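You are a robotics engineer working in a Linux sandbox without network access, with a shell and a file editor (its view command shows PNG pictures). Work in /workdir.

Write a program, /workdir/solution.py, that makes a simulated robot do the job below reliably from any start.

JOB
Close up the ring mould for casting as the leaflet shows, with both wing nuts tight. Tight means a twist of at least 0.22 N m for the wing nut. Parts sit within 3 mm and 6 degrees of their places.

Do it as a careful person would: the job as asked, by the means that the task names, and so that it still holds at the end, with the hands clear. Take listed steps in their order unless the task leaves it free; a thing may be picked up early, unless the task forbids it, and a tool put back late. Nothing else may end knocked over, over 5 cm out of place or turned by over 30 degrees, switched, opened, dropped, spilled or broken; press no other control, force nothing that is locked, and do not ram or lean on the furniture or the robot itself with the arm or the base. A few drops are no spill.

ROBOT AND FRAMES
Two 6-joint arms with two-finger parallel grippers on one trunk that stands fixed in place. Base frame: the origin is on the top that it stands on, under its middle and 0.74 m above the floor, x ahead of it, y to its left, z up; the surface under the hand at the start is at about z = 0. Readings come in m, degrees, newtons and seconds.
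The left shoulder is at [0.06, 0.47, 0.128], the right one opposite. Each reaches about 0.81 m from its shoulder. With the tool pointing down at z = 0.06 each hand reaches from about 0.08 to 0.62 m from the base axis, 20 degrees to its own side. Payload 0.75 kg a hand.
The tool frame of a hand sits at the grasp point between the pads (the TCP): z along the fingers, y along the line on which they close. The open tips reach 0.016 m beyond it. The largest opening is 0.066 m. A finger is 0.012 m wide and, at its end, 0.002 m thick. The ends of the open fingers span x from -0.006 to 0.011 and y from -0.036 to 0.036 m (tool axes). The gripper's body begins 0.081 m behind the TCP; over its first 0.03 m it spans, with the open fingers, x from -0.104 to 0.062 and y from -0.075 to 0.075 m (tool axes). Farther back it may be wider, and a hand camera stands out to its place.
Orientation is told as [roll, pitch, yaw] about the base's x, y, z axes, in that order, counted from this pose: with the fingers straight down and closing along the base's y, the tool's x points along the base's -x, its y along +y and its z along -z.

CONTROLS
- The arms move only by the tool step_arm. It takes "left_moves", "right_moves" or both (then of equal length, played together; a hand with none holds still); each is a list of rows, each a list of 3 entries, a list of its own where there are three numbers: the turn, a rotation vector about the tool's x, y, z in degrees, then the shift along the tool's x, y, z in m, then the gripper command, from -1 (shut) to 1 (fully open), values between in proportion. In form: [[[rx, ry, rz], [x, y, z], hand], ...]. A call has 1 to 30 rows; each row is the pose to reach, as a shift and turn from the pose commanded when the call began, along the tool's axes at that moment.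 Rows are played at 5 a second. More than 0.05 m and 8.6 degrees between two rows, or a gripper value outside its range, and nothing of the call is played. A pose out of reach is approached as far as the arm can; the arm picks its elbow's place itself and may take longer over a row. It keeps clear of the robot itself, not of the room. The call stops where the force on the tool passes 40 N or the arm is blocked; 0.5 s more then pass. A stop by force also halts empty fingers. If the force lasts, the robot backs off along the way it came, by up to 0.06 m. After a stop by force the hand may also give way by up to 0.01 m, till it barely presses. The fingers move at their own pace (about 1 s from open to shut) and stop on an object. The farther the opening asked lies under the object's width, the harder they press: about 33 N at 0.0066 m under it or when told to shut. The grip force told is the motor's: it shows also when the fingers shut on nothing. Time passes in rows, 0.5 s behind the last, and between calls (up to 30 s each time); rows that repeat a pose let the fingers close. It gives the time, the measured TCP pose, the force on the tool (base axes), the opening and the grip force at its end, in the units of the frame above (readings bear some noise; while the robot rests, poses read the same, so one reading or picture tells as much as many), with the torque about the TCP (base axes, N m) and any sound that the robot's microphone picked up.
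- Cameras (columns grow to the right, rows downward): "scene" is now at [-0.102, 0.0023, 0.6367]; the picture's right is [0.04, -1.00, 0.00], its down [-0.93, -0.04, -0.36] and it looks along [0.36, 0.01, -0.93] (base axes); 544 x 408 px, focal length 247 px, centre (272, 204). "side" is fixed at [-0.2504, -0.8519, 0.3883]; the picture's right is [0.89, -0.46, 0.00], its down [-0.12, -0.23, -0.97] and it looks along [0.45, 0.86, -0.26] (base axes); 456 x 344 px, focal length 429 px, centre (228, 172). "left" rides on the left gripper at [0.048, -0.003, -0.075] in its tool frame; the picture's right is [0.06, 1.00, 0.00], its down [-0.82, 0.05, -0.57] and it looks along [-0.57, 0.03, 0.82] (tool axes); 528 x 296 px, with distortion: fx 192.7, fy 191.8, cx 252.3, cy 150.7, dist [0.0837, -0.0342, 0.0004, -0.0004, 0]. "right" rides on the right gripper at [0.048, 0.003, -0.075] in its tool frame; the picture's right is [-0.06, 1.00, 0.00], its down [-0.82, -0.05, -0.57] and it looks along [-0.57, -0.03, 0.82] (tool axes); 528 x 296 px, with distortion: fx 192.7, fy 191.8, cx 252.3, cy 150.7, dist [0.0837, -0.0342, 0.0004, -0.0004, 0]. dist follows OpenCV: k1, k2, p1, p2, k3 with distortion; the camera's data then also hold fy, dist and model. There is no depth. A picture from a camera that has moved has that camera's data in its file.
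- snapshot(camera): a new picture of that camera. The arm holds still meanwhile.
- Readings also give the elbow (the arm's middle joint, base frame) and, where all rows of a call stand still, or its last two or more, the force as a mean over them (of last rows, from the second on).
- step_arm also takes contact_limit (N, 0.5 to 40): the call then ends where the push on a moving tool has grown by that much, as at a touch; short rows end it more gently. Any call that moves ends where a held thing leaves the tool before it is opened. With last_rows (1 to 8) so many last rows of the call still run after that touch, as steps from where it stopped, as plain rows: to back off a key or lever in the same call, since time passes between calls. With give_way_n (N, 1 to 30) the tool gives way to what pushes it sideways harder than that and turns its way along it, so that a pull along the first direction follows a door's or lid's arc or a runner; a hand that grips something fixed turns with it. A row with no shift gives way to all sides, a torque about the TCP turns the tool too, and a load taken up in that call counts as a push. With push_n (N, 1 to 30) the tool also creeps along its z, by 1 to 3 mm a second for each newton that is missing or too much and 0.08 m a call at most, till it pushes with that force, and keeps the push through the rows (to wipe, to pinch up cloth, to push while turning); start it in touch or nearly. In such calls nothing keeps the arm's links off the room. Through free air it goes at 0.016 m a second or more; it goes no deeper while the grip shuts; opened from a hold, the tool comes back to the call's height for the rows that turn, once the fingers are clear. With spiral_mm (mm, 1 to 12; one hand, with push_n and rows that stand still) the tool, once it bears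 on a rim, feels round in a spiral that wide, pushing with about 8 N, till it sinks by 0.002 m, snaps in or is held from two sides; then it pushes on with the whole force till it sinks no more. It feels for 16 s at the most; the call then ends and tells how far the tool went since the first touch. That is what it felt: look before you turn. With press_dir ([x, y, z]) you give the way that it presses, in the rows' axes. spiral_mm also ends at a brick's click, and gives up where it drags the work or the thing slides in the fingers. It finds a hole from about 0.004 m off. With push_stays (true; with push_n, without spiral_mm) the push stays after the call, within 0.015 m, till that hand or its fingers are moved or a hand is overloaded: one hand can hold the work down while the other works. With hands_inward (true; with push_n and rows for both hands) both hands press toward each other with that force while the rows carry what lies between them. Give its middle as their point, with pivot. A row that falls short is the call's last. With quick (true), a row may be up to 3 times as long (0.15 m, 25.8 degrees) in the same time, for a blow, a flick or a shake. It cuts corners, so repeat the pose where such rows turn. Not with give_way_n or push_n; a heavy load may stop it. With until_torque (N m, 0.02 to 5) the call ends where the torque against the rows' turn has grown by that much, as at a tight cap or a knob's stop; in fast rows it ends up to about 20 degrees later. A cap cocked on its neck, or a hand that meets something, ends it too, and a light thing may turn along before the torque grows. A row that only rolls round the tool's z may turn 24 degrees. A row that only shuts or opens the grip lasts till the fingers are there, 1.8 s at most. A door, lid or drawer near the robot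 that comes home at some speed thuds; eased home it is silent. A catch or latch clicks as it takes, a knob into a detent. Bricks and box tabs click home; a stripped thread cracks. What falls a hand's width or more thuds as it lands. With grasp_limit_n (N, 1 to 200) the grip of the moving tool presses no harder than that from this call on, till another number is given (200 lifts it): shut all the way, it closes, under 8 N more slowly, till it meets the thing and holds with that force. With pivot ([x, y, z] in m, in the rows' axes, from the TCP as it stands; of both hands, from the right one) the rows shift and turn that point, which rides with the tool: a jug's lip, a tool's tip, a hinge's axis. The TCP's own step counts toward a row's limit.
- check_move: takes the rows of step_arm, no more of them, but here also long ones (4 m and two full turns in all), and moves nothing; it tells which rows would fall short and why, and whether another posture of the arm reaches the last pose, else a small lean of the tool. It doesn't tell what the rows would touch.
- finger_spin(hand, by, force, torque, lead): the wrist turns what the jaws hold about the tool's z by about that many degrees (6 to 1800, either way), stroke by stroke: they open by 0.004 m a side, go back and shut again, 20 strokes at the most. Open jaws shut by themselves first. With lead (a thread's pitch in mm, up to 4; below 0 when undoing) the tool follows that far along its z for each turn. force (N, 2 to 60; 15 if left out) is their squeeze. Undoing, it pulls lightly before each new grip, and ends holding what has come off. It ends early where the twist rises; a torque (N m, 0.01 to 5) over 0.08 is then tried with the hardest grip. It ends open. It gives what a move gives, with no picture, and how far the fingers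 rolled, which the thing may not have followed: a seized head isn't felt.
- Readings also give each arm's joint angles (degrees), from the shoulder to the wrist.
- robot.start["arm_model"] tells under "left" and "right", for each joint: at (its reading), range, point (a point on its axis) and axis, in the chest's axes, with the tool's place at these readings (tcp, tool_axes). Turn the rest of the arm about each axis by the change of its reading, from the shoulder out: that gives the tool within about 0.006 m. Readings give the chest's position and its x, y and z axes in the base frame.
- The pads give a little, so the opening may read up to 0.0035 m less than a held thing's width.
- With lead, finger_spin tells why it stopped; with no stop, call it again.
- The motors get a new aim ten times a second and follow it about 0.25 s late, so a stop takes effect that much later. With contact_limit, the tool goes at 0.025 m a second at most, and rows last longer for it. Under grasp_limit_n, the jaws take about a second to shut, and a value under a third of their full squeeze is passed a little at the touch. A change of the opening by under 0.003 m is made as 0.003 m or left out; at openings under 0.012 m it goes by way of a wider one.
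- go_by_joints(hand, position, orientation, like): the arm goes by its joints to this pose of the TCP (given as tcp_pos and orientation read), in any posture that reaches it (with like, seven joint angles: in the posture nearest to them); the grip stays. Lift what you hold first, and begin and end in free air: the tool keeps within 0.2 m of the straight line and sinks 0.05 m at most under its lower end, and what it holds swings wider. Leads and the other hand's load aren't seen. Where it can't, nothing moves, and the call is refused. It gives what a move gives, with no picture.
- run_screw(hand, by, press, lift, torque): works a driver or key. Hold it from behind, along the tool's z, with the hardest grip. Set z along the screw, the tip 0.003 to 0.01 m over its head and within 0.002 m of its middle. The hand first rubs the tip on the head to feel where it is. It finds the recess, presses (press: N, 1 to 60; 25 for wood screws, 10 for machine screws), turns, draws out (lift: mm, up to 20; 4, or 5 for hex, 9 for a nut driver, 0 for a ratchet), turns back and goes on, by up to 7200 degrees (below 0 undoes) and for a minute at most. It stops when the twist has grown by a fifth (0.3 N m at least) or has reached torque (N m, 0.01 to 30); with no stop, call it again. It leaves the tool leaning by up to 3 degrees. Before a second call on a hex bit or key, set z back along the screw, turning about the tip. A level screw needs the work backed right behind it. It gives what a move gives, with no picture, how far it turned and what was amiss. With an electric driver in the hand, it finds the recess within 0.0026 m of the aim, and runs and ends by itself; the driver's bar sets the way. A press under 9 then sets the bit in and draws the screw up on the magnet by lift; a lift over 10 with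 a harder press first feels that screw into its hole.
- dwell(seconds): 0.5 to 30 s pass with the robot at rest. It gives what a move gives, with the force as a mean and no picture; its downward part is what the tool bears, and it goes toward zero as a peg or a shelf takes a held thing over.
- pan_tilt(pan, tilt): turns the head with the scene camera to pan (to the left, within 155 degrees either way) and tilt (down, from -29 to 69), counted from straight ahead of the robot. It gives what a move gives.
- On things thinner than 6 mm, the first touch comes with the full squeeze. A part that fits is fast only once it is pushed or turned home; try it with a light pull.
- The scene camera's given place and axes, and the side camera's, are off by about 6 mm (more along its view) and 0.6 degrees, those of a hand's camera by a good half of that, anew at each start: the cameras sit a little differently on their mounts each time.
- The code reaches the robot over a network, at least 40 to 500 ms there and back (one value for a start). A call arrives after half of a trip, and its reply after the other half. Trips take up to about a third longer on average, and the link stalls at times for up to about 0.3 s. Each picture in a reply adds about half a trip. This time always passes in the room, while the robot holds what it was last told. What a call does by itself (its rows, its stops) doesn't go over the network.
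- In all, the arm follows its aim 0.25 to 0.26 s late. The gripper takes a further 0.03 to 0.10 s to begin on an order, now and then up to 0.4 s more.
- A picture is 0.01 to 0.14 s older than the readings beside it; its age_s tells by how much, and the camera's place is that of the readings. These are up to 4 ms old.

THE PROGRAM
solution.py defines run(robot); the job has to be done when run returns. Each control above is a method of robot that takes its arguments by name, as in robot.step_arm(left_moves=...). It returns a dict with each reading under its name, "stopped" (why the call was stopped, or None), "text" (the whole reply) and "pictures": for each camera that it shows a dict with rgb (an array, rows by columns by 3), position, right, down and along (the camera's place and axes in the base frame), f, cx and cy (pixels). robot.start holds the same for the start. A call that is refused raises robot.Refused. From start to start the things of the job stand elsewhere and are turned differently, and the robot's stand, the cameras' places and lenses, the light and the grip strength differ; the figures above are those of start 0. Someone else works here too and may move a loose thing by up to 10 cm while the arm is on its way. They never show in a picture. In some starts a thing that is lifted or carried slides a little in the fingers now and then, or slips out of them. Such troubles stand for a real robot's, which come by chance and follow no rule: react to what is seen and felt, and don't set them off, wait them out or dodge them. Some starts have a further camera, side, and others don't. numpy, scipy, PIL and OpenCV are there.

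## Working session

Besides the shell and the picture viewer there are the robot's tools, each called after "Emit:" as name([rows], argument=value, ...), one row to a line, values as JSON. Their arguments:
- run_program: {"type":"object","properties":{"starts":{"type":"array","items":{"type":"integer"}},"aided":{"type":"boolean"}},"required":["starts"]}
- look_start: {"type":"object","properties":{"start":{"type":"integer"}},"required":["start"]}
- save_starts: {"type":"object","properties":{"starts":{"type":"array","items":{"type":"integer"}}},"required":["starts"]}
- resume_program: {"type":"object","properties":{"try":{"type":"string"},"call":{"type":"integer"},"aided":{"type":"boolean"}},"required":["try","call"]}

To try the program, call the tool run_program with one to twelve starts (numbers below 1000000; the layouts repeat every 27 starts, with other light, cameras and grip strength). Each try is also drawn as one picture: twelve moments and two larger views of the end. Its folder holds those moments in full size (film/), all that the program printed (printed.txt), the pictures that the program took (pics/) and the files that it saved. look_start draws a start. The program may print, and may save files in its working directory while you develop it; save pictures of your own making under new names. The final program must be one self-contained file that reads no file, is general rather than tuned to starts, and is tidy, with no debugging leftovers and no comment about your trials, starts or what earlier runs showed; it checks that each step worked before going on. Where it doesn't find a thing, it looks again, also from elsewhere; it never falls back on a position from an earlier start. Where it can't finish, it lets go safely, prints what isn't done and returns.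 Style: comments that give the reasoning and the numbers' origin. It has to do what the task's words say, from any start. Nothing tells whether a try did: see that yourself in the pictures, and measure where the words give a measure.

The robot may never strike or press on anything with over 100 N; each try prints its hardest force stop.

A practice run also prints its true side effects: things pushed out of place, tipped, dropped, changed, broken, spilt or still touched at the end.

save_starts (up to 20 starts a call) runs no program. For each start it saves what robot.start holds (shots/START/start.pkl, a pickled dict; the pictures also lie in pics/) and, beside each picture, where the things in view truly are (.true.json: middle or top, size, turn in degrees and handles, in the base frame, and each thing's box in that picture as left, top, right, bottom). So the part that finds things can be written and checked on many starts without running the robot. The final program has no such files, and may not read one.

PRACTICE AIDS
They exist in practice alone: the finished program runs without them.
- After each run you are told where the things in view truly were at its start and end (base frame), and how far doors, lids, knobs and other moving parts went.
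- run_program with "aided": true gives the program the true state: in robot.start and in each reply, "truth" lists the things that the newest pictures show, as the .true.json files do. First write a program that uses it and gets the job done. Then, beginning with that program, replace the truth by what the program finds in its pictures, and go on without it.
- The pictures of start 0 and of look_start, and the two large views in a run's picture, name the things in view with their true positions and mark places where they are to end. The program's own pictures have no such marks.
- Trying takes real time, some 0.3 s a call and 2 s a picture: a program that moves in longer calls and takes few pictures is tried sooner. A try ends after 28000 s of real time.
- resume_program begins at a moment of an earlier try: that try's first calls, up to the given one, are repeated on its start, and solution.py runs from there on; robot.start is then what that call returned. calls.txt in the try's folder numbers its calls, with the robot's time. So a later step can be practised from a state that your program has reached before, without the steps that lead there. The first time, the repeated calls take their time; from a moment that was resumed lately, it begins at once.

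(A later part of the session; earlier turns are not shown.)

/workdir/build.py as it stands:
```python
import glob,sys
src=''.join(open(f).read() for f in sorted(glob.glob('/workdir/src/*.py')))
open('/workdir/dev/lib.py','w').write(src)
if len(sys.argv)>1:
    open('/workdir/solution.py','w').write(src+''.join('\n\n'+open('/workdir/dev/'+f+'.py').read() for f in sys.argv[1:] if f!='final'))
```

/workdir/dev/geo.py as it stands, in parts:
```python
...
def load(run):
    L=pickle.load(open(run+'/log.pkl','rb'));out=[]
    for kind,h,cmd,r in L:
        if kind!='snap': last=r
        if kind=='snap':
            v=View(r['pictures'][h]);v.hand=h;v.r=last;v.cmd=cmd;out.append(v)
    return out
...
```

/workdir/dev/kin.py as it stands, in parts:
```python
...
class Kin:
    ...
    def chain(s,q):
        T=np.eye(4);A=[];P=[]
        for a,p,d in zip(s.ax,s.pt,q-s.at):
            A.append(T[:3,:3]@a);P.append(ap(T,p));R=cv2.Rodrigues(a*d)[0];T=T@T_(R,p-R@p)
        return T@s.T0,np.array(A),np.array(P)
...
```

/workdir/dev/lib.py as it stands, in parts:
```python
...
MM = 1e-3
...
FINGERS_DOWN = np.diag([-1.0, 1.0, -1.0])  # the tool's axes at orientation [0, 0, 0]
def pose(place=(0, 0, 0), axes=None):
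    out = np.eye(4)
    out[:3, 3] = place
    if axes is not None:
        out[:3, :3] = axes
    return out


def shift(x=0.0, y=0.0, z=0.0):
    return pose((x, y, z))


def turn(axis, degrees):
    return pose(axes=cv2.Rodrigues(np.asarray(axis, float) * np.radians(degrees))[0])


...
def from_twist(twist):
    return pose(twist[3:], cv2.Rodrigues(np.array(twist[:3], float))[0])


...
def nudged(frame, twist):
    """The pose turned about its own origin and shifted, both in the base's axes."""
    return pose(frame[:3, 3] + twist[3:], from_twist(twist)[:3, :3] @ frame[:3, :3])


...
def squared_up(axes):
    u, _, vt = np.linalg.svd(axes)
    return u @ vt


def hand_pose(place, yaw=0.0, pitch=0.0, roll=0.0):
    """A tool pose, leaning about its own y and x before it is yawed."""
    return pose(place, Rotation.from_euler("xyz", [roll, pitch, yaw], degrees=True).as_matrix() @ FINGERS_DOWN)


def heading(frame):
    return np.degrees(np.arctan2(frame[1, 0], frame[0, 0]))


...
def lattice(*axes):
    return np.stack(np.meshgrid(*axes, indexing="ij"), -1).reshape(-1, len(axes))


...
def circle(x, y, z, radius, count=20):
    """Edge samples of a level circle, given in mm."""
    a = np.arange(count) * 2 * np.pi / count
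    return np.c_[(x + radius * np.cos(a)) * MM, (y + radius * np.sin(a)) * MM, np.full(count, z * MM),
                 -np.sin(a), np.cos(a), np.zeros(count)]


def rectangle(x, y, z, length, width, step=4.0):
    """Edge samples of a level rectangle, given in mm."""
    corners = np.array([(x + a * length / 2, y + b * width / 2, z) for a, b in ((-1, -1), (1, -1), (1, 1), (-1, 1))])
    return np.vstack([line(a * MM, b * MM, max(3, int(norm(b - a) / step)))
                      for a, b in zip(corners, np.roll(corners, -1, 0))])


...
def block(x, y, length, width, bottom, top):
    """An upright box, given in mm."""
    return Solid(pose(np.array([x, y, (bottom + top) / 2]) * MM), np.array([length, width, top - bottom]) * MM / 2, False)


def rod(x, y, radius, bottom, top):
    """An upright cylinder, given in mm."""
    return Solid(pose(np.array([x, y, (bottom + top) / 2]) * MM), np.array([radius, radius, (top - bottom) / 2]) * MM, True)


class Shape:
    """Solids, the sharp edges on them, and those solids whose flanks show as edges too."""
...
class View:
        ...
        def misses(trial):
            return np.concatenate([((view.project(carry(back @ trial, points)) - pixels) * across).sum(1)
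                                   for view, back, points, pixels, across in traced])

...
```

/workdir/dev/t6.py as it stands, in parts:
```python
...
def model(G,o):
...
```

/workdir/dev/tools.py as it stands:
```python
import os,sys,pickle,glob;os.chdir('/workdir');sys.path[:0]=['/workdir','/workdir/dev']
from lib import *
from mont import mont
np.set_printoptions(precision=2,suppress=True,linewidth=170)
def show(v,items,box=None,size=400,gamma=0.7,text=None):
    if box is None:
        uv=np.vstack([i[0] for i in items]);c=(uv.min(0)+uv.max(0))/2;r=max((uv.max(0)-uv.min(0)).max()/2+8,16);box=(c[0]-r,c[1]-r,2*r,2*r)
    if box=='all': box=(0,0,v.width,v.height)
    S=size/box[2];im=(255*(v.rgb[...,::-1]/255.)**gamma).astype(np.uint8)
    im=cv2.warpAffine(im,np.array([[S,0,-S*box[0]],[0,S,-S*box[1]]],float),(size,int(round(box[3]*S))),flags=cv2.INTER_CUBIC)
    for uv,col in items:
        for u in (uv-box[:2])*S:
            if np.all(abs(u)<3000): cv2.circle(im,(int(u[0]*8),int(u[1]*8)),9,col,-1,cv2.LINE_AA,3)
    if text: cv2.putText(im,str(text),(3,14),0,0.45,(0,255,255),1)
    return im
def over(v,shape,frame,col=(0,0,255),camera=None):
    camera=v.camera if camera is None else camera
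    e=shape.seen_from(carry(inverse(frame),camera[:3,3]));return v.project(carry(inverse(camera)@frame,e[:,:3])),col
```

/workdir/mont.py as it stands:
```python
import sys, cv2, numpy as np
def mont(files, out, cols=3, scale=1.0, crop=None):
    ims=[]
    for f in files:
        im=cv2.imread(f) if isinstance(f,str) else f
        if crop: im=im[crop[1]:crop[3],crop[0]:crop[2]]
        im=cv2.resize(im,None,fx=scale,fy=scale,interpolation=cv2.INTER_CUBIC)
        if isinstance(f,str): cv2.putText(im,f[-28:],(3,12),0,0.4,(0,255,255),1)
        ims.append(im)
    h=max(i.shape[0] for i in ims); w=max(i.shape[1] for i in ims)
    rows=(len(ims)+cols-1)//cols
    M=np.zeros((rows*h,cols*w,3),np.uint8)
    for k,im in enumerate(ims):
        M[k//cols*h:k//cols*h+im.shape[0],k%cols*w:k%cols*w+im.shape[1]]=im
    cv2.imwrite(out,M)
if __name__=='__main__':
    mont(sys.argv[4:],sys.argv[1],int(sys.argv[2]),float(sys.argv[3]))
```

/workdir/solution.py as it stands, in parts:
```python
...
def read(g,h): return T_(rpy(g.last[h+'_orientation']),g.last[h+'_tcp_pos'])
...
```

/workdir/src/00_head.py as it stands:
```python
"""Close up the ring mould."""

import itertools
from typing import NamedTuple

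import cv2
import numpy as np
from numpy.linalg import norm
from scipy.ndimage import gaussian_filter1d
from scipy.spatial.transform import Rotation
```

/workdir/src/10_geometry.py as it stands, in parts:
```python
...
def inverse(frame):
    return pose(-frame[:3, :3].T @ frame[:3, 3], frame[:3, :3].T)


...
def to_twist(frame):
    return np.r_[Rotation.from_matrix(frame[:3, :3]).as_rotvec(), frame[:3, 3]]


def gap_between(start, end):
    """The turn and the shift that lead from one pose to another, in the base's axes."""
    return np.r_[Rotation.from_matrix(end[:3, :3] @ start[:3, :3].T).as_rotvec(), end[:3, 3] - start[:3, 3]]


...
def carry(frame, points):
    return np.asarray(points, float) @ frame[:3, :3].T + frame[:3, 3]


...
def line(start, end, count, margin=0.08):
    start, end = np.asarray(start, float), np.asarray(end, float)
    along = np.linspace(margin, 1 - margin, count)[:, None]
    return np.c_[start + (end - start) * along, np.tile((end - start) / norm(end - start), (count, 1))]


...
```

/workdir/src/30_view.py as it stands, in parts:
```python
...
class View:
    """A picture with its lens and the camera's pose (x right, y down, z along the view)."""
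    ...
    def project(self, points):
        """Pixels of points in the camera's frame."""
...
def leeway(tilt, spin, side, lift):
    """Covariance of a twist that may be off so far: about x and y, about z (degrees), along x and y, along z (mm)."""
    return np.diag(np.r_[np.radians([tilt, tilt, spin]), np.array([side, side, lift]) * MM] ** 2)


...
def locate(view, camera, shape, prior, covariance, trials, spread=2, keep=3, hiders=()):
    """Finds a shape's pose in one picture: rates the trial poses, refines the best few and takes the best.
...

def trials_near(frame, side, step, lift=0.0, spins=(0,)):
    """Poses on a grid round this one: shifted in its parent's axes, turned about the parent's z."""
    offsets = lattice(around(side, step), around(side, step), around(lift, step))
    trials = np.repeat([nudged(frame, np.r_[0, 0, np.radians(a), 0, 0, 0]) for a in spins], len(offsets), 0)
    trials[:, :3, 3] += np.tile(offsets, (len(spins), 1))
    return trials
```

```bash
cd /workdir; cat > src/20_parts.py <<'E'


# ---------------------------------------------------------------- the parts
# Sizes in mm, measured from close pictures. A part's frame lies in the middle of its foot, z up.
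# The mould's frame lies in the middle of the lower half's top face, y along its length.

MOULD_TOP = 25 * MM  # above the table
DOWEL_HOLES = [(37, 79), (-37, -79)]
POCKETS = [(x, y) for y in (35, -35) for x in (28, -28)]
STUDS = [(0, 79), (0, -79)]

LOWER_HALF = Shape(
    [block(0, 0, 106, 192, -25, -3)] + [rod(x, y, 4, 0, 24.5) for x, y in STUDS],
    [rectangle(0, 0, 0, 106, 192, 5)] + [circle(x, y, 0, 4.9, 16) for x, y in DOWEL_HOLES]
    + [rectangle(x, y, -2.7, 16.5, 38.4) for x, y in POCKETS])

PIN = Shape([rod(0, 0, 5, 0, 31)], [circle(0, 0, 32, 3.8, 12)], [rod(0, 0, 5, 1, 31)])
CORE = Shape([block(0, 0, 16, 38, 0, 29)], [rectangle(0, 0, 29, 16, 38, 3), rectangle(0, 0, 0, 16, 38, 3)],
             [block(0, 0, 16, 38, 0, 29)])
UPPER_HALF = Shape(
    [block(0, 0, 106, 192, 0, 13), rod(0, 0, 17, 0, 34)],
    [rectangle(0, 0, 13, 106, 192, 5), circle(0, 0, 34, 16.8), circle(0, 0, 34, 8.8)]
    + [circle(x, y, 13, 5, 12) for x, y in DOWEL_HOLES] + [circle(x, y, 13, 4.4, 12) for x, y in STUDS]
    + [rectangle(x, y, 13, 16.7, 38.6) for x, y in POCKETS])
BUSH = Shape([rod(0, 0, 16, 13, 40), rod(0, 0, 7.5, 0, 13)],
             [circle(0, 0, 40, 16, 24), circle(0, 0, 13, 16, 24)], [rod(0, 0, 16, 13, 40)])
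WASHER = Shape([rod(0, 0, 12, 0, 5)], [circle(0, 0, 5, 12, 24), circle(0, 0, 0, 12, 24), circle(0, 0, 5, 4.3, 12)])
NUT = Shape([rod(0, 0, 7, 0, 11)], [circle(0, 0, 11, 7), circle(0, 0, 11, 3.5, 12)])
E
cat > src/40_chain.py <<'E'


# ---------------------------------------------------------------- the arm's build


class Chain:
    """Six joints: azimuth, upper arm and elbow in one upright plane, then a wrist whose three axes meet.

    The angles are counted from the arm stretched out along x; the elbow is up and the wrist bends down.
    """

    AXES = np.array([Z, Y, Y, X, Y, X])
    TOOL = turn(Y, 90)  # from the last link, which points along its x, to the tool, which points along its z

    def __init__(self, model, chest):
        real = [0, 1, 3, 4, 5, 6]  # the model's third joint doesn't turn
        points = np.array(model["point"])[real] + chest
        tool = pose(np.add(model["tcp"], chest), squared_up(np.transpose(model["tool_axes"])))
        self.shoulder = points[1]
        self.upper, self.fore, self.hand = norm(np.diff([*points[[1, 2, 4]], tool[:3, 3]], axis=0), axis=1)
        angles = self.solve(tool)
        axes = [link[:3, :3] @ axis for link, axis in zip(self.links(angles), self.AXES)]
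        sense = np.sign((axes * np.array(model["axis"])[real]).sum(1))
        travel = np.radians(np.array(model["range"])[real] - np.array(model["at"])[real, None])
        self.low, self.high = np.sort(angles[:, None] + sense[:, None] * travel, axis=1).T
        self.low[[2, 4]] = np.radians(12)  # a straight elbow or wrist can't steer the tool

    def links(self, angles):
        """The frames of the six links, each at its joint, and of the tool."""
        frames = [pose(self.shoulder)]
        for axis, angle, length in zip(self.AXES, angles, (0, 0, self.upper, self.fore, 0, 0)):
            frames.append(frames[-1] @ from_twist(np.r_[axis * angle, length, 0, 0]))
        return frames[1:] + [frames[-1] @ shift(self.hand) @ self.TOOL]

    def tool(self, angles):
        return self.links(angles)[-1]

    def solve(self, tools):
        """The joint angles for a tool pose, or for an array of them; out of reach, the elbow is straight."""
        x, y, z = (tools[..., :3, 3] - self.hand * tools[..., :3, 2] - self.shoulder).T
        span = np.sqrt(x * x + y * y + z * z)
        azimuth = np.arctan2(y, x)
        elbow = np.arccos(np.clip((span ** 2 - self.upper ** 2 - self.fore ** 2) / (2 * self.upper * self.fore), -1, 1))
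        upper = -np.arcsin(z / span) - np.arctan2(self.fore * np.sin(elbow), self.upper + self.fore * np.cos(elbow))
        forearm = Rotation.from_euler("ZY", np.stack([azimuth, upper + elbow], -1))
        wrist = forearm.inv() * Rotation.from_matrix(tools[..., :3, :3] @ self.TOOL[:3, :3].T)
        return np.concatenate([np.stack([azimuth, upper, elbow], -1), wrist.as_euler("XYX")], -1)

    def room(self, angles):
        """How many degrees the joint nearest to its limit has left."""
        return np.degrees(np.minimum(angles - self.low, self.high - angles).min(-1))
E
python3 build.py; cat > dev/t13.py <<'E'
from tools import *
import time
st=pickle.load(open('shots/0/start.pkl','rb'))
for h in('left','right'):
    c=Chain(st['arm_model'][h],st['chest position']);print(c.upper,c.fore,c.hand,np.degrees(c.low),np.degrees(c.high))
    o=st[h+'_orientation'];T=hand_pose(st[h+'_tcp_pos'],o[2],o[1],o[0]);q=c.solve(T);print(np.degrees(q),abs(c.tool(q)-T).max(),st[h+'_joint angles'])
    Ts=np.array([hand_pose([0.06+r,c.shoulder[1],z]) for z in(0.02,0.06,0.12) for r in (0.1,0.15,0.2,0.5,0.54,0.56,0.58,0.6)]);print(c.room(c.solve(Ts)).reshape(3,-1))
t=time.time();[c.tool(q) for _ in range(1000)];print(time.time()-t)
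t=time.time();[c.solve(T) for _ in range(1000)];print(time.time()-t)
E
python3 dev/t13.py
```

```text
0.3058992481193767 0.3000152329465956 0.19972415978043323 [-175.   -182.8    12.   -175.     12.   -175.04] [175.    -8.8  166.81 175.   125.94 174.96]
[ -5.44 -84.51  74.78  -0.08 100.53  -5.45] 3.3306690738754696e-16 [5.4, -5.7, 0.0, 86.0, 0.1, 100.6, 5.3]
[[ 12.67  20.54  29.39  34.18  25.86  20.79  14.28 -12.  ]
 [ 18.47  25.27  33.37  37.02  28.1   22.52   9.94 -12.  ]
 [ 28.61  34.17  41.22  39.76  25.9   12.63 -12.   -12.  ]]
0.30586341723063254 0.3000604439108894 0.19973374777438088 [-174.99 -182.82   12.   -175.05   12.   -174.96] [175.01  -8.82 166.86 174.95 125.95 175.04]
[ 63.35 -41.02  22.14   0.04 109.9   63.16] 2.203098814490545e-16 [63.4, 37.8, 0.0, 33.3, 0.1, 110.0, 63.2]
[[ 12.72  20.58  29.44  34.16  25.85  20.77  14.26 -12.  ]
 [ 18.52  25.32  33.41  37.    28.08  22.5    9.95 -12.  ]
 [ 28.65  34.22  41.27  39.74  25.9   12.64 -12.   -12.  ]]
0.20396041870117188
0.20064115524291992
```

```bash
cd /workdir; python3 - <<'E'
s=open('src/30_view.py').read()
s=s[:s.index('def trials_near')]+'''def trials_near(frame, covariance, count):
    """Poses drawn round this one, as far off as the covariance of its twist allows."""
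    twists = np.random.default_rng(0).multivariate_normal(np.zeros(6), covariance, count, method="eigh")
    steps = np.tile(np.eye(4), (count, 1, 1))
    steps[:, :3, :3], steps[:, :3, 3] = Rotation.from_rotvec(twists[:, :3]).as_matrix(), twists[:, 3:]
    steps[0] = np.eye(4)
    return frame @ steps
'''
open('src/30_view.py','w').write(s)
E
cat > src/45_hand.py <<'E'


# ---------------------------------------------------------------- the hand and its camera

WIDEST = 66 * MM
# From the tool to its camera, as the data sheet gives it: place, the picture's right, and its view.
MOUNTS = {"left": from_twist([-0.49015, -0.46196, 1.45945, 0.048, -0.00288, -0.0751]),
          "right": from_twist([-0.46916, -0.49799, 1.57445, 0.048, 0.00288, -0.0751])}
MOUNT_LEEWAY = leeway(0.25, 0.25, 2, 5)  # the cameras sit so far off, most of it along the view

# Corners of the finger at +y in the tool's frame (mm, y counted from half the opening), triangulated
# from the hand's pictures: its inner face from root to tip, then its back from tip to root.
FINGER = np.array([[-26.3, 6.8, -53.3], [-1.7, 0.1, 16.0], [5.8, 0.1, 16.0], [8.0, 1.1, 17.3], [20.2, 27.2, -43.4]])
KNUCKLE = np.array([[8.4, 6.5, -41.9], [19.4, 8.05, -53.7]])
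TIP = 16 * MM  # how far the finger tips reach beyond the TCP
PAD_X = 2 * MM  # the middle of the tips' width


def both_fingers(points, opening):
    return [(points * MM + Y * opening / 2) * [1, side, 1] for side in (1, -1)]


def finger_edges(opening):
    edges = []
    for (root, near, far, tip, back), knuckle in zip(both_fingers(FINGER, opening), both_fingers(KNUCKLE, opening)):
        edges += [line(far, near, 4, 0.25), line(near, root, 30, 0.04), line(tip, tip + 0.9 * (back - tip), 24, 0.04),
                  line(*knuckle, 8, 0.1)]
    return np.vstack(edges)


def finger_mask(view, mount, opening):
    """The pixels of a hand's picture that its own fingers cover."""
    mask = np.zeros((view.height, view.width), np.uint8)
    for corners, side in zip(both_fingers(FINGER, opening), (1, -1)):
        outline = view.project(carry(inverse(mount), corners))
        far = outline[-1] + (600 * side, -40)  # the finger's carriage fills the picture's lower corner
        cv2.fillPoly(mask, [np.round([*outline, far, (far[0], 900), (outline[0, 0], 900)]).astype(np.int32)], 1)
    return cv2.dilate(mask, np.ones((5, 5))).astype(np.float32)


def fit_mount(view, side):
    """Where the camera truly sits, from its picture of the wide open fingers: pose, covariance and the fit's share."""
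    edges, mount = finger_edges(WIDEST), MOUNTS[side]
    # The tool is fitted in the frame of the camera, so that the camera's leeway has to be carried over.
    across = adjoint(mount)
    covariance = across @ MOUNT_LEEWAY @ across.T
    trials = trials_near(inverse(mount), 2.5 * covariance, 3000)
    fit = locate(view, np.eye(4), Shape([], [edges]), inverse(mount), covariance, trials)
    back = adjoint(fit.frame)
    return inverse(fit.frame), back @ np.linalg.inv(fit.information / 4 + np.linalg.inv(covariance)) @ back.T, fit.share
E
python3 - <<'E'
s=open('/workdir/src/10_geometry.py').read()
s=s.replace('''def gap_between(''','''def adjoint(frame):
    """The matrix that carries a twist from this frame's axes and origin to its parent's."""
    axes = frame[:3, :3]
    return np.block([[axes, np.zeros((3, 3))], [np.cross(frame[:3, 3], axes.T).T, axes]])


def gap_between(''')
open('/workdir/src/10_geometry.py','w').write(s)
E
python3 build.py; cat > dev/t14.py <<'E'
from tools import *
import time
ims=[]
for i in range(27):
    st=pickle.load(open('shots/%d/start.pkl'%i,'rb'));o=[]
    for h in('left','right'):
        v=View(st['pictures'][h]);t=time.time();m,c,sh=fit_mount(v,h)
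        x=to_twist(inverse(MOUNTS[h])@m);o+=[np.r_[np.degrees(x[:3]),x[3:]*1e3].round(1),round(sh,2)]
        if i in(3,9): ims.append(show(v,[(v.project(carry(inverse(m),finger_edges(WIDEST)[:,:3])),(0,0,255))],'all',700))
    print(i,*o)
print(np.sqrt(np.diag(c))*1e3,time.time()-t)
mont(ims,'v/a.png',2)
E
python3 dev/t14.py
```

```text
0 [-0.1 -0.  -0.4  0.7  1.7  3.4] 0.95 [-0.3  0.1 -0.   0.5  1.4  3.6] 0.92
1 [-0.1 -0.2 -0.2 -1.2 -0.5 -5.8] 0.98 [ 0.2 -0.   0.3  3.2  4.3  5. ] 0.98
2 [-0.4 -0.2  0.1 -3.9  2.2 -0.1] 0.98 [ 0.1 -0.5 -0.4  0.4  1.  -8.2] 0.98
3 [ 0.1  0.2  0.3 -0.3  2.2  5.4] 0.96 [-0.3 -0.1  0.3 -0.9  1.8  3.2] 0.98
4 [-0.   0.2 -0.2  0.6  1.5 -1.8] 0.96 [-0.2 -0.2  0.1 -0.8 -0.4 -4.2] 0.98
5 [-0.4  0.4 -0.  -2.3  2.  14.9] 0.94 [-0.  -0.1  0.3 -5.6  0.   0. ] 0.99
6 [-0.1  0.3 -0.   0.2 -0.7 -0. ] 1.0 [ 0.2 -0.1  0.1 -4.1  2.2 -7.7] 0.95
7 [-0.1  0.2  0.3 -1.6  0.4 -0.8] 0.95 [-0.   0.  -0.  -0.5 -3.4  7. ] 0.97
8 [ 0.   0.1 -0.   1.7 -1.3 -1.1] 1.0 [ 0.2  0.1 -0.1  2.3  0.4 -1.3] 0.99
9 [-0.1  0.1 -0.1 -1.7 -0.5  0.3] 0.99 [ 0.   0.1  0.2  5.1  0.2 -0.6] 0.95
10 [ 0.3  0.3  0.2 -0.6 -0.9 -2.1] 0.93 [-0.1 -0.1  0.1 -0.2 -0.1  6.8] 0.98
11 [-0.5 -0.1  0.2  3.7 -1.9  0.5] 0.94 [-0.2 -0.3 -0.1 -0.6  0.2 -5. ] 0.99
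12 [ 0.1 -0.1  0.3  1.  -0.1  2.5] 0.98 [-0.2  0.1 -0.2 -1.3 -3.1 -6.8] 1.0
13 [-0.   0.1 -0.3  3.3  1.  -6.6] 0.99 [ 0.2 -0.   0.2 -0.6  1.8 -0.5] 0.97
14 [-0.2  0.3  0.1  0.4  0.8  6.5] 0.98 [-0.1  0.3  0.1  0.3 -1.2  2.6] 0.99
15 [ 0.   0.1 -0.3  0.3  0.7 -0.5] 0.99 [-0.3 -0.3  0.2 -2.6 -4.9 -0.2] 0.98
16 [-0.2 -0.2  0.1  0.7 -2.4  3. ] 0.99 [-0.1  0.1  0.   0.1 -0.2  8.4] 0.97
17 [-0.2  0.4 -0.   0.9  2.2 -2.4] 0.99 [-0.3  0.1  0.2  1.5 -0.8 -8.1] 0.98
18 [ 0.4  0.2 -0.2 -0.   2.1  7.1] 0.94 [ 0.2  0.  -0.4 -2.1 -2.6 -1.7] 0.95
19 [-0.2  0.2 -0.1 -0.3  4.4  1.6] 0.95 [ 0.4 -0.1 -0.3 -3.3 -0.5  6.1] 0.96
20 [ 0.3 -0.1  0.1  0.   0.9  0.6] 0.92 [ 0.4  0.   0.2 -0.9  0.6 -1.5] 0.94
21 [ 0.2  0.5 -0.3  0.4 -0.1 -1.6] 0.97 [-0.  -0.2 -0.  -0.5  2.6  0.2] 0.98
22 [-0.   0.3  0.  -0.4  1.1  3.5] 0.97 [-0.1  0.1  0.2 -1.9  1.4  3.2] 0.97
23 [-0.1  0.5 -0.1 -2.9  1.9  3.9] 0.94 [ 0.2  0.1  0.2  3.4 -0.4 -4.5] 1.0
24 [ 0.1 -0.  -0.2  0.7  4.3 -4.4] 0.96 [ 0.2  0.1  0.   1.5  0.9 -0.9] 0.99
25 [-0.1  0.   0.2 -0.   1.8 -3.2] 0.97 [-0.1 -0.   0.2 -0.4  1.3 -0. ] 0.97
26 [-0.6  0.3  0.1 -0.2  1.  -2.3] 0.98 [-0.1  0.1  0.  -1.3  2.5 -2. ] 0.98
[2.08 2.65 1.01 0.28 0.12 0.14] 0.17200040817260742
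```

```bash
cd /workdir; sed -i 's/^from scipy.ndimage import gaussian_filter1d/from scipy.linalg import block_diag\nfrom scipy.ndimage import gaussian_filter1d/' src/00_head.py
cat > src/50_arm.py <<'E'


# ---------------------------------------------------------------- one arm


class Arm:
    """An arm that learns where it truly is from its pictures of the mould.

    Its poses are true poses in the frame in which the mould was first seen. Its `angles` are those
    that the motors read. Its `flaws` are what lies between the two: an offset for each joint, a
    twist of the arm's foot and a twist of the camera on its mount.
    """

    def __init__(self, robot, side):
        self.robot, self.side = robot, side
        self.chain = Chain(robot.start["arm_model"][side], robot.start["chest position"])
        self.mount, mount_doubt, _ = fit_mount(View(robot.start["pictures"][side]), side)
        self.flaws = np.zeros(18)
        # The spread of the joints' zeros as calibration shows it; the foot's takes in the scene camera's error.
        self.first_doubt = block_diag(np.diag(np.radians([1.2, 0.7, 0.7, 2.5, 2.5, 2.5]) ** 2),
                                      leeway(0.35, 1.0, 6, 1.5), mount_doubt)
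        self.doubt = self.first_doubt
        self.sightings = []
        self.opening = WIDEST
        self.lag = np.zeros((6, 2))  # for each joint, how much more it sags and sticks than `trail` supposes
        self.lag_doubt = np.tile(np.diag(np.radians([0.2, 0.1]) ** 2), (6, 1, 1))
        self.note(robot.start)
        self.aim = self.chain.tool(self.angles - self.trail(self.angles, 0))

    # ---- where it is

    def note(self, reply):
        self.reply = reply
        roll, pitch, yaw = self.reads("orientation")
        self.angles = self.chain.solve(hand_pose(self.reads("tcp_pos"), yaw, pitch, roll))

    def reads(self, name):
        return np.array(self.reply[f"{self.side}_{name}"])

    def foot(self):
        return pose(self.chain.shoulder) @ from_twist(self.flaws[6:12])

    def links(self, angles):
        base = self.foot() @ pose(-self.chain.shoulder)
        return [base @ link for link in self.chain.links(angles + self.flaws[:6])]

    @property
    def tool(self):
        return self.links(self.angles)[-1]

    @property
    def lens(self):
        """From the tool to the camera."""
        return self.mount @ from_twist(self.flaws[12:])

    def solve(self, tools):
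        return self.chain.solve(pose(self.chain.shoulder) @ inverse(self.foot()) @ tools) - self.flaws[:6]

    def slopes(self, angles, frame):
        """How the camera's twist, told in this frame, follows from the flaws."""
        *links, tool = self.links(angles)
        back = inverse(frame)
        joints = [adjoint(back @ link)[:, :3] @ axis for link, axis in zip(links, Chain.AXES)]
        return np.c_[np.transpose(joints), adjoint(back @ self.foot()), adjoint(back @ tool @ self.lens)]

    def doubt_at(self, view, frame):
        """How far from its place a thing may seem to be in this picture, as the covariance of its twist."""
        slopes = self.slopes(view.angles, frame)
        return slopes @ self.doubt @ slopes.T + SIGHTING_NOISE

    def look(self):
        view = View(self.robot.snapshot(camera=self.side)["pictures"][self.side])
        view.angles = self.chain.solve(view.camera @ inverse(MOUNTS[self.side]))
        view.camera = self.links(view.angles)[-1] @ self.lens
        view.blind = finger_mask(view, self.lens, float(self.reads("grip_width")))
        return view

    def learn(self, view, mould, fit):
        """Takes in that the mould, which is at `mould`, seemed to be at `fit`, and corrects the view's camera."""
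        noise = np.linalg.inv(fit.information / 4 + 1e-3 * np.eye(6)) + SIGHTING_NOISE
        self.sightings.append((view.angles, inverse(view.camera) @ fit.frame, np.linalg.inv(noise)))
        for _ in range(3):
            information = np.linalg.inv(self.first_doubt)
            pull = information @ self.flaws
            for angles, seen, weight in self.sightings:
                miss = to_twist(inverse(mould) @ self.links(angles)[-1] @ self.lens @ seen)
                slopes = self.slopes(angles, mould)
                information += slopes.T @ weight @ slopes
                pull += slopes.T @ weight @ miss
            self.doubt = np.linalg.inv(information)
            self.flaws -= self.doubt @ pull
        view.camera = self.links(view.angles)[-1] @ self.lens

    # ---- how it moves

    def trail(self, angles, sense):
        """By how much the joints rest beyond their command after turning in this sense (-1 to 1).

        Measured on slow ramps: the shoulder's sag and friction grow with the reach.
        """
        reach = self.chain.upper * np.cos(angles[1]) + self.chain.fore * np.cos(angles[1] + angles[2])
        sag = np.radians([0, 2.6 * reach, 0.35, 0, 0, 0]) + self.lag[:, 0]
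        friction = np.radians([0.12, 0.3 + 1.1 * reach, 0.5, 0.12, 0.3, 0.25]) + self.lag[:, 1]
        return sag - friction * sense

    def way(self, start, end, stride):
        """Joint angles from start to end, the TCP evenly round the shoulder, outward and upward."""
        ends = np.array([self.chain.tool(start)[:3, 3], self.chain.tool(end)[:3, 3]]) - self.chain.shoulder
        polar = np.c_[np.hypot(*ends[:, :2].T), np.arctan2(ends[:, 1], ends[:, 0]), ends[:, 2]]
        count = int(max(norm(ends[1] - ends[0]), 0.28 * np.abs(end - start).max()) / stride) + 1
        parts = np.arange(1, count + 1)[:, None] / count
        tools = np.array([self.chain.tool(angles) for angles in start + (end - start) * parts])
        radius, azimuth, height = (polar[0] + (polar[1] - polar[0]) * parts).T
        tools[:, :3, 3] = np.c_[radius * np.cos(azimuth), radius * np.sin(azimuth), height] + self.chain.shoulder
        return self.chain.solve(tools)

    def command(self, aims, **options):
        """Plays commanded poses as rows. Returns why the robot stopped early, or None."""
        fine, last = [], self.aim
        for aim in aims:
            gap = gap_between(last, aim)
            count = int(max(norm(gap[3:]) / 0.048, np.degrees(norm(gap[:3])) / 8.4)) + 1  # a row's limits
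            fine += [nudged(last, gap * k / count) for k in range(1, count + 1)]
            last = aim
        # Twenty rows turn by less than half a turn, so that their rotation vectors don't wrap.
        for chunk in np.array_split(fine, (len(fine) + 19) // 20):
            twists = [to_twist(inverse(self.aim) @ aim) for aim in chunk]
            grip = 2 * self.opening / WIDEST - 1
            rows = [[np.degrees(twist[:3]).tolist(), twist[3:].tolist(), grip] for twist in twists]
            self.note(self.robot.step_arm(**{f"{self.side}_moves": rows}, **options))
            self.aim = chunk[-1]
            if self.reply["stopped"]:
                self.aim = self.chain.tool(self.angles - self.trail(self.angles, 0))
                return self.reply["stopped"]
        return None

    def follow(self, path, rest=2, **options):
        """Moves along these joint angles, with the command ahead by what the joints will trail."""
        senses = np.tanh(np.diff([self.angles, *path], axis=0) / np.radians(0.04))
        aims = [self.chain.tool(angles - self.trail(angles, sense)) for angles, sense in zip(path, senses)]
        travel = np.abs(path[-1] - self.angles)
        stopped = self.command(aims + aims[-1:] * rest, **options)
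        if not stopped and not options:
            self.learn_lag(self.angles - path[-1], senses[-1], travel)
        return stopped

    def learn_lag(self, misses, senses, travel):
        """A Kalman filter for each joint's sag and friction; the sag is known less well after a long way."""
        for joint in np.flatnonzero((np.abs(senses) > 0.7) & (np.abs(misses) < np.radians(1))):
            doubt, slope = self.lag_doubt[joint], np.array([1, -senses[joint]])
            doubt += np.diag([np.radians(0.05) ** 2 + (0.01 * min(travel[joint], 0.3)) ** 2, np.radians(0.03) ** 2])
            gain = doubt @ slope / (slope @ doubt @ slope + np.radians(0.1) ** 2)
            self.lag[joint] += gain * misses[joint]
            doubt -= np.outer(gain, slope @ doubt)

    def move(self, tool, stride=0.03, **options):
        return self.follow(self.way(self.angles, self.solve(tool), stride), **options)

    def set_opening(self, opening, **options):
        self.opening = opening
        self.command([self.aim] * 3, **options)
        return float(self.reads("grip_width"))

    def take_aim(self):
        """Makes the commanded pose known again after a call that moved it by itself."""
        aim = self.chain.tool(self.angles - self.trail(self.angles, 0))
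        orientation = Rotation.from_matrix(aim[:3, :3] @ FINGERS_DOWN).as_euler("xyz", degrees=True)
        self.note(self.robot.go_by_joints(hand=self.side, position=aim[:3, 3].tolist(), orientation=orientation.tolist(),
                                          like=self.reads("joint angles").tolist()))
        self.aim = aim
E
python3 - <<'E'
s=open('/workdir/src/50_arm.py').read()
s=s.replace('''# ---------------------------------------------------------------- one arm

''','''# ---------------------------------------------------------------- one arm

SIGHTING_NOISE = leeway(0.12, 0.12, 0.25, 0.25)  # what is left between a calibrated arm and its pictures

''')
open('/workdir/src/50_arm.py','w').write(s)
E
cat > dev/rec.py <<'E'
import pickle,time
np.set_printoptions(precision=2,suppress=True,linewidth=170)
class Rec:
    """dev: records calls and replies"""
    def __init__(s,robot): s.r=robot;s.start=robot.start;s.Refused=robot.Refused;s.L=[];s.truth=robot.start.get('truth')
    def __getattr__(s,n):
        def f(**k):
            try: r=getattr(s.r,n)(**k)
            except s.Refused as e: s.L.append((n,k,str(e)));raise
            s.L.append((n,k,dict(r)));s.truth=r.get('truth',s.truth);return r
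        return f
    def save(s): pickle.dump((dict(s.start),s.L),open('log.pkl','wb'))
LOG=open('log.txt','w')
def log(*a): print(*a,file=LOG,flush=True)
def dm(t): return np.r_[np.degrees(t[:3]),t[3:]*1e3]
KEEP=[]
def keep(tag,*a): KEEP.append((tag,)+a)
def run(robot):
    r=Rec(robot)
    try: main(r)
    finally: r.save();pickle.dump([(k[0],)+tuple(x.__dict__|{'_evidence':{}} if isinstance(x,View) else x for x in k[1:]) for k in KEEP],open('keep.pkl','wb'))
E
cat > dev/e1.py <<'E'
def find_mould(view):
    trials=[shift(x,y,MOULD_TOP) for x,y in lattice(np.arange(0.1,0.26,0.004),np.arange(-0.1,0.1,0.004))]
    return locate(view,view.camera,LOWER_HALF,shift(0.18,0,MOULD_TOP),leeway(0.01,2,50,0.1),trials,spread=1)
def sight(arm,mould,shape=LOWER_HALF,hiders=()):
    v=arm.look();d=arm.doubt_at(v,mould)
    fit=locate(v,v.camera,shape,mould,d,trials_near(mould,2*d,5000 if len(arm.sightings)<2 else 500),spread=3 if len(arm.sightings)<2 else 2,hiders=hiders)
    log('  mould',dm(to_twist(inverse(mould)@fit.frame)),'sd',dm(np.sqrt(np.diag(d))),round(fit.share,2),round(fit.mark,2))
    keep('mould',v,v.camera.copy(),fit.frame)
    if fit.share>0.5: arm.learn(v,mould,fit)
    return v,fit
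def err(arm,goal): return dm(gap_between(goal,arm.tool))
def park(a): a.move(hand_pose([0.26,0.44*(1 if a.side=='left' else -1),0.22]))
def calibrate(a,M):
    s=1 if a.side=='left' else -1;c=M[:3,3]
    for d,yaw,pitch in(([0.04,0.2*s,0.12],-90*s,-15),([0.04,0.03*s,0.13],-20*s,10),([0.02,0.0,0.10],110*s,0),([0.0,0.05*s,0.08],-90*s,0)):
        g=hand_pose(c+d,yaw,pitch);log(a.chain.room(a.solve(g)));a.move(g,rest=3);log('err',err(a,g));sight(a,M)
    log('flaws',np.degrees(a.flaws[:6]),dm(a.flaws[6:12]),dm(a.flaws[12:]))
def main(robot):
    L,R=Arm(robot,'left'),Arm(robot,'right')
    for a in(R,L): a.take_aim();park(a)
    v=View(robot.snapshot(camera='scene')['pictures']['scene']);f=find_mould(v);M=f.frame;log(M[:3,3],heading(M),f.share)
    for a in(R,L):
        calibrate(a,M);s=1 if a.side=='left' else -1
        for k,(x,y,yaw) in enumerate([(37,79,0),(-37,-79,-60),(28,35,-90),(-28,-35,60),(0,0,-120)]):
            g=hand_pose(carry(M,[x*MM,y*MM*s,0.055]),yaw*s)
            if a.chain.room(a.solve(shift(z=0.03)@g))<3: continue
            a.move(shift(z=0.03)@g);e=[err(a,shift(z=0.03)@g)]
            for z in(18,10,4,0,-4,-8):
                a.move(shift(z=z*MM)@g,0.004);e.append(err(a,shift(z=z*MM)@g))
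            log(a.side,k,'lag',np.degrees(a.lag.T).ravel());log(np.array(e))
            a.move(shift(z=0.03)@g)
        park(a)
E
python3 build.py rec e1
```

```text
(no output)
```

Emit:
run_program(starts=[1])

```text
start 1: the program ran to its end; ended at 289 s after 113 calls; force stops 0; side effects: none; picture: runs/007_start1/film.png
truly, at the start (base frame, m): dowel pin middle [0.11, 0.278, 0.016], turned 148.0 degrees; slot core middle [0.336, 0.17, 0.015], turned -22.0 degrees; slot core middle [0.152, 0.241, 0.015], turned 127.0 degrees; slot core middle [0.065, 0.24, 0.015], turned -68.0 degrees; slot core middle [0.089, 0.178, 0.015], turned 112.0 degrees; upper mould half middle [0.261, -0.293, 0.017], turned 41.0 degrees; pouring bush middle [0.333, 0.277, 0.02], turned 166.0 degrees; thick washer middle [0.046, -0.122, 0.003], turned -30.0 degrees; thick washer middle [0.039, 0.074, 0.003], turned -135.0 degrees; wing nut middle [0.1, 0.001, 0.011], turned 96.0 degrees; wing nut middle [0.211, -0.149, 0.011], turned -166.0 degrees; mould leaflet middle [0.492, 0.058, 0.133], turned -92.0 degrees; aluminium ingot middle [0.496, 0.42, 0.016], turned -2.0 degrees; aluminium ingot middle [0.501, 0.345, 0.016], turned 3.0 degrees; dowel holder middle [0.256, 0.27, 0.008], turned -90.0 degrees
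truly, at the end (base frame, m): dowel pin middle [0.11, 0.278, 0.016], turned 148.0 degrees; dowel pin middle [-0.005, 0.099, 0.016], turned -144.0 degrees; slot core middle [0.336, 0.17, 0.015], turned -22.0 degrees; slot core middle [0.152, 0.241, 0.015], turned 127.0 degrees; slot core middle [0.065, 0.24, 0.015], turned -68.0 degrees; slot core middle [0.089, 0.178, 0.015], turned 112.0 degrees; upper mould half middle [0.261, -0.293, 0.017], turned 41.0 degrees; pouring bush middle [0.333, 0.277, 0.02], turned 166.0 degrees; thick washer middle [0.046, -0.122, 0.003], turned -30.0 degrees; thick washer middle [0.039, 0.074, 0.003], turned -135.0 degrees; wing nut middle [0.1, 0.001, 0.011], turned 96.0 degrees; wing nut middle [0.211, -0.149, 0.011], turned -166.0 degrees; dowel holder middle [0.256, 0.27, 0.008], turned -90.0 degrees; raw slider middle [0.217, -0.675, 0.026], turned -90.0 degrees; raw rectangle ring middle [0.174, -0.675, 0.025], turned -90.0 degrees; raw rectangle ring middle [0.26, -0.675, 0.025], turned -90.0 degrees
```

```bash
cd /workdir; cat runs/007_start1/log.txt | head -90
```

```text
[ 0.2  -0.    0.03] 0.09219553505792441 0.9803149606299213
48.05089860986308
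err [ 0.1  -0.19 -0.05  1.71  2.37  0.18]
  mould [ -1.84  -3.99   6.52 -11.93  -8.42 -11.88] sd [ 2.5   2.67  3.02 20.57 15.81 13.38] 1.0 0.26
31.258697389913642
err [ 0.02  0.01 -0.01 -0.03 -0.47  0.54]
  mould [ 0.21  0.29  0.21  1.26  0.77 -0.64] sd [0.35 0.73 0.36 2.5  1.52 2.67] 1.0 0.24
-7.965870948164716
err [-0.04 -0.31 -7.57 -1.24 -0.72  1.61]
  mould [ 0.08  0.   -0.07  0.05  0.47 -0.07] sd [0.26 0.44 0.18 0.84 0.67 0.73] 0.99 0.35
50.45907375702035
err [-0.1  -0.1  -7.28 -5.04  1.86  0.43]
  mould [-0.    0.02 -0.07  0.19  0.02 -0.  ] sd [0.19 0.3  0.16 0.44 0.48 0.52] 0.96 0.36
flaws [-0.55 -0.22 -0.    3.31  0.5   4.86] [-0.04 -0.05 -0.38  2.34 -4.13  0.33] [-0.03  0.01  0.01 -0.01 -0.02 -0.01]
right 0 lag [ 0.12 -0.06 -0.01 -0.22 -0.34 -0.02 -0.04 -0.11 -0.2  -0.03 -0.14 -0.01]
[[ -0.    -0.11  -7.26 -11.47  -1.65   0.63]
 [  0.29  -0.13  -7.44 -10.72  -0.97   3.54]
 [  0.19  -0.16  -7.32 -10.72  -1.19   3.44]
 [ -0.13   0.02  -7.47 -11.38  -2.18   2.96]
 [  0.07  -0.1   -7.42 -11.08  -1.61   2.25]
 [ -0.44   0.07  -7.36 -11.88  -3.3    1.16]
 [ -0.24   0.06  -7.29 -11.7   -2.91   1.67]]
right 1 lag [-0.73 -0.06 -0.01 -0.22 -0.24 -0.02 -0.   -0.11 -0.2  -0.03 -0.2  -0.01]
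[[-0.23  0.12 -6.93  8.65  4.9   2.14]
 [-0.71  0.06 -6.35  5.34  5.92 -0.17]
 [-0.49  0.06 -6.18  3.43  6.53 -0.68]
 [-0.58  0.11 -6.33  2.74  6.74  0.03]
 [-0.63  0.02 -6.3   2.83  6.05 -0.89]
 [-0.36  0.1  -6.35  2.34  6.66 -0.07]
 [-0.63  0.02 -6.27  2.35  6.67 -0.89]]
right 2 lag [-0.77 -0.52  0.52 -0.22  0.1  -0.02  0.   -0.08 -0.21 -0.03 -0.16 -0.01]
[[ -0.61   0.07  -6.25 -12.22  -0.19   0.54]
 [ -0.03  -0.04  -6.39 -11.71   3.28  -0.35]
 [  0.07  -0.15  -6.46 -11.21   4.36   0.44]
 [ -0.05  -0.06  -6.69 -11.27   4.17   2.06]
 [  0.16  -0.18  -6.55 -10.9    4.45   1.25]
 [  0.06   0.21  -6.58 -10.87   3.61   1.52]
 [  0.06   0.19  -6.44 -10.68   3.4   -1.88]]
right 3 lag [-0.37 -0.61  0.65 -0.32 -0.02 -0.02  0.09 -0.16 -0.1  -0.06 -0.08 -0.01]
[[ 0.    0.09 -6.32 -2.6  10.39  0.61]
 [-0.21  0.06 -6.26 -1.46  9.02 -1.7 ]
 [-0.13  0.1  -6.66  0.38  7.75 -2.29]
 [ 0.23 -0.14 -7.07  1.13  9.22  2.77]
 [ 0.08  0.11 -6.94  0.45  8.46  0.02]
 [ 0.25 -0.15 -6.75  1.08  9.13  2.87]
 [ 0.37  0.03 -6.62  0.52  8.36  1.6 ]]
right 4 lag [-0.04 -0.42  0.65 -0.33  0.46 -0.02  0.22 -0.05 -0.1  -0.06  0.12 -0.01]
[[-0.21  0.13 -6.95 -3.41  5.24 -2.46]
 [ 0.53 -0.14 -7.14 -1.01  6.03  3.61]
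 [ 1.   -0.34 -7.12 -0.23  6.02  6.28]
 [ 1.26 -0.42 -7.3   0.39  7.51  3.98]
 [ 1.25 -0.42 -7.51  0.59  7.11  7.07]
 [ 0.98 -0.37 -7.36  0.23  6.62  4.38]
 [ 1.25 -0.44 -7.39  0.28  7.31  6.48]]
47.95041337800249
err [ 0.2  -0.   -0.2   1.61  0.17 -0.62]
  mould [ 1.26  2.72  1.77  1.29 10.63 -4.28] sd [ 2.5   2.66  3.03 20.63 15.81 13.43] 0.95 0.39
28.1744291442495
err [ 0.06 -0.11  0.02 -1.75  0.77  1.57]
  mould [ 0.25  0.12 -0.15 -3.08 -0.62 -1.06] sd [0.39 0.74 0.37 2.13 1.5  2.59] 0.98 0.32
-2.7252199057501785
err [-0.04 -0.31  1.83 -3.09 -1.37  1.1 ]
  mould [ 0.17  0.2  -0.03  0.53  0.08 -0.39] sd [0.29 0.44 0.18 0.86 0.69 0.77] 0.98 0.29
50.68461718257237
err [-0.03 -0.31  2.21 -2.7  -0.54 -0.48]
  mould [ 0.16 -0.08  0.02  0.11 -0.09 -0.08] sd [0.2  0.29 0.16 0.43 0.47 0.47] 0.96 0.4
flaws [-0.21 -0.12 -0.15  1.32 -2.11  1.38] [-0.13  0.09 -0.15 -7.73 -4.21 -0.14] [-0.13 -0.04 -0.    0.06 -0.13 -0.04]
left 0 lag [-0.65 -0.63  0.81  0.39 -0.37  0.08  0.21 -0.05 -0.16  0.01 -0.1  -0.05]
[[ 0.1  -0.11  2.15 -4.67 -0.24  0.35]
 [-0.11 -0.1   2.81  0.37  0.94  1.15]
 [-0.31 -0.39  2.78 -1.13 -0.78  0.31]
 [-0.02 -0.17  3.06 -0.21  0.41  0.14]
 [ 0.47  0.06  2.94 -0.32  0.18 -1.04]
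 [-0.03 -0.15  3.23 -0.15 -0.26  0.44]
 [-0.03 -0.05  3.02 -0.56 -0.29  0.02]]
left 1 lag [-0.56  0.17  0.64  0.49  0.67  0.08  0.25  0.35 -0.3   0.04 -0.15 -0.05]
[[-0.1  -0.13  2.16  0.36 -3.54 -2.36]
 [-0.13 -0.26  2.72  5.22 -3.9  -1.44]
 [-0.58 -0.31  2.67  5.41 -5.17 -3.28]
 [-0.86 -0.25  2.34  2.06 -5.92 -2.65]
 [-0.91 -0.17  2.34  1.46 -5.82  0.45]
 [-1.   -0.21  2.53  1.86 -6.14  2.27]
 [-1.3  -0.3   2.12  2.16 -6.74  6.02]]
left 2 lag [-0.55  0.15  0.49  0.51  0.92  0.08  0.25  0.58 -0.25  0.04 -0.3  -0.05]
[[-2.36 -1.05  2.77  2.13 -3.51 11.82]
 [-1.49 -0.49  2.83  1.29 -4.14  3.56]
 [-1.4  -0.48  2.8   1.46 -4.71  2.35]
 [-1.19 -0.47  2.57  1.64 -4.26  0.62]
 [-1.5  -0.57  2.96  1.81 -5.19  1.86]
 [-1.   -0.35  2.65  1.31 -3.93 -0.72]
```

```bash
cd /workdir; sed -i 's/110\*s,0)/70*s,0)/' dev/e1.py; python3 build.py rec e1; python3 -c "
import pickle
s,L=pickle.load(open('runs/007_start1/log.pkl','rb'))
import re
for n,k,r in L[9:16]:
    if n=='step_arm': print(r['stopped'],r['text'][:400],list(r))
" | cut -c1-900 | head -30
```

```text
None t: 25.2
left_tcp_pos: [0.2588, 0.4397, 0.2189]
left_orientation: [-0.1, -0.3, 0.0]
left_contact_force: [1.8, -0.7, 0.5]
left_torque: [0.09, 0.01, -0.01]
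left_grip_width: 0.066
left_gripper_force: 0.0
left_joint angles: [8.5, -30.3, 0.0, 120.0, 0.1, 90.0, 8.5]
left_elbow: [-0.0389, 0.4851, 0.4169]
right_tcp_pos: [0.2256, -0.0121, 0.1367]
right_orientation: [2.8, 0.6, 150.0]
right_contact_force: [1. ['stopped', 'text', 't', 'left_tcp_pos', 'left_orientation', 'left_contact_force', 'left_torque', 'left_grip_width', 'left_gripper_force', 'left_joint angles', 'left_elbow', 'right_tcp_pos', 'right_orientation', 'right_contact_force', 'right_torque', 'right_grip_width', 'right_gripper_force', 'right_joint angles', 'right_elbow', "right joints allow a turn about the tool's z of", 'chest position', 'chest axes', 'head pan, tilt', 'pictures']
None t: 29.3
left_tcp_pos: [0.2587, 0.4398, 0.2189]
left_orientation: [-0.2, -0.3, 0.1]
left_contact_force: [1.3, 0.9, 0.1]
left_torque: [0.02, 0.01, 0.0]
left_grip_width: 0.066
left_gripper_force: 0.0
left_joint angles: [8.5, -30.4, 0.0, 120.1, 0.1, 90.0, 8.5]
left_elbow: [-0.0389, 0.4851, 0.4169]
right_tcp_pos: [0.2156, 0.0019, 0.1249]
right_orientation: [3.5, 0.6, -111.3]
right_contact_force: [0.4,  ['stopped', 'text', 't', 'left_tcp_pos', 'left_orientation', 'left_contact_force', 'left_torque', 'left_grip_width', 'left_gripper_force', 'left_joint angles', 'left_elbow', 'right_tcp_pos', 'right_orientation', 'right_contact_force', 'right_torque', 'right_grip_width', 'right_gripper_force', 'right_joint angles', 'right_elbow', 'right hand out of reach, approached as far as the arm can', "right joints allow a turn about the tool's z of", 'chest position', 'chest axes', 'head pan, tilt', 'pictures']
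None t: 33.4
left_tcp_pos: [0.2586, 0.4398, 0.2189]
left_orientation: [-0.2, -0.3, 0.1]
left_contact_force: [1.5, -0.2, 0.1]
left_torque: [0.03, 0.02, -0.01]
left_grip_width: 0.066
```

Emit:
run_program(starts=[1])

```text
start 1: the program ran to its end; ended at 219 s after 111 calls; force stops 0; side effects: none; picture: runs/008_start1/film.png
truly, at the start (base frame, m): dowel pin middle [0.11, 0.278, 0.016], turned 148.0 degrees; slot core middle [0.336, 0.17, 0.015], turned -22.0 degrees; slot core middle [0.152, 0.241, 0.015], turned 127.0 degrees; slot core middle [0.065, 0.24, 0.015], turned -68.0 degrees; slot core middle [0.089, 0.178, 0.015], turned 112.0 degrees; upper mould half middle [0.261, -0.293, 0.017], turned 41.0 degrees; pouring bush middle [0.333, 0.277, 0.02], turned 166.0 degrees; thick washer middle [0.046, -0.122, 0.003], turned -30.0 degrees; thick washer middle [0.039, 0.074, 0.003], turned -135.0 degrees; wing nut middle [0.1, 0.001, 0.011], turned 96.0 degrees; wing nut middle [0.211, -0.149, 0.011], turned -166.0 degrees; mould leaflet middle [0.492, 0.058, 0.133], turned -92.0 degrees; aluminium ingot middle [0.496, 0.42, 0.016], turned -2.0 degrees; aluminium ingot middle [0.501, 0.345, 0.016], turned 3.0 degrees; dowel holder middle [0.256, 0.27, 0.008], turned -90.0 degrees
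truly, at the end (base frame, m): dowel pin middle [0.11, 0.278, 0.016], turned 148.0 degrees; dowel pin middle [-0.005, 0.099, 0.016], turned -144.0 degrees; slot core middle [0.336, 0.17, 0.015], turned -22.0 degrees; slot core middle [0.152, 0.241, 0.015], turned 127.0 degrees; slot core middle [0.065, 0.24, 0.015], turned -68.0 degrees; slot core middle [0.089, 0.178, 0.015], turned 112.0 degrees; upper mould half middle [0.261, -0.293, 0.017], turned 41.0 degrees; pouring bush middle [0.333, 0.277, 0.02], turned 166.0 degrees; thick washer middle [0.046, -0.122, 0.003], turned -30.0 degrees; thick washer middle [0.039, 0.074, 0.003], turned -135.0 degrees; wing nut middle [0.1, 0.001, 0.011], turned 96.0 degrees; wing nut middle [0.211, -0.149, 0.011], turned -166.0 degrees; dowel holder middle [0.256, 0.27, 0.008], turned -90.0 degrees; raw rectangle ring middle [0.26, -0.675, 0.025], turned -90.0 degrees; raw d-ring middle [0.303, -0.675, 0.027], turned -90.0 degrees; raw slider middle [0.217, -0.675, 0.026], turned -90.0 degrees
```

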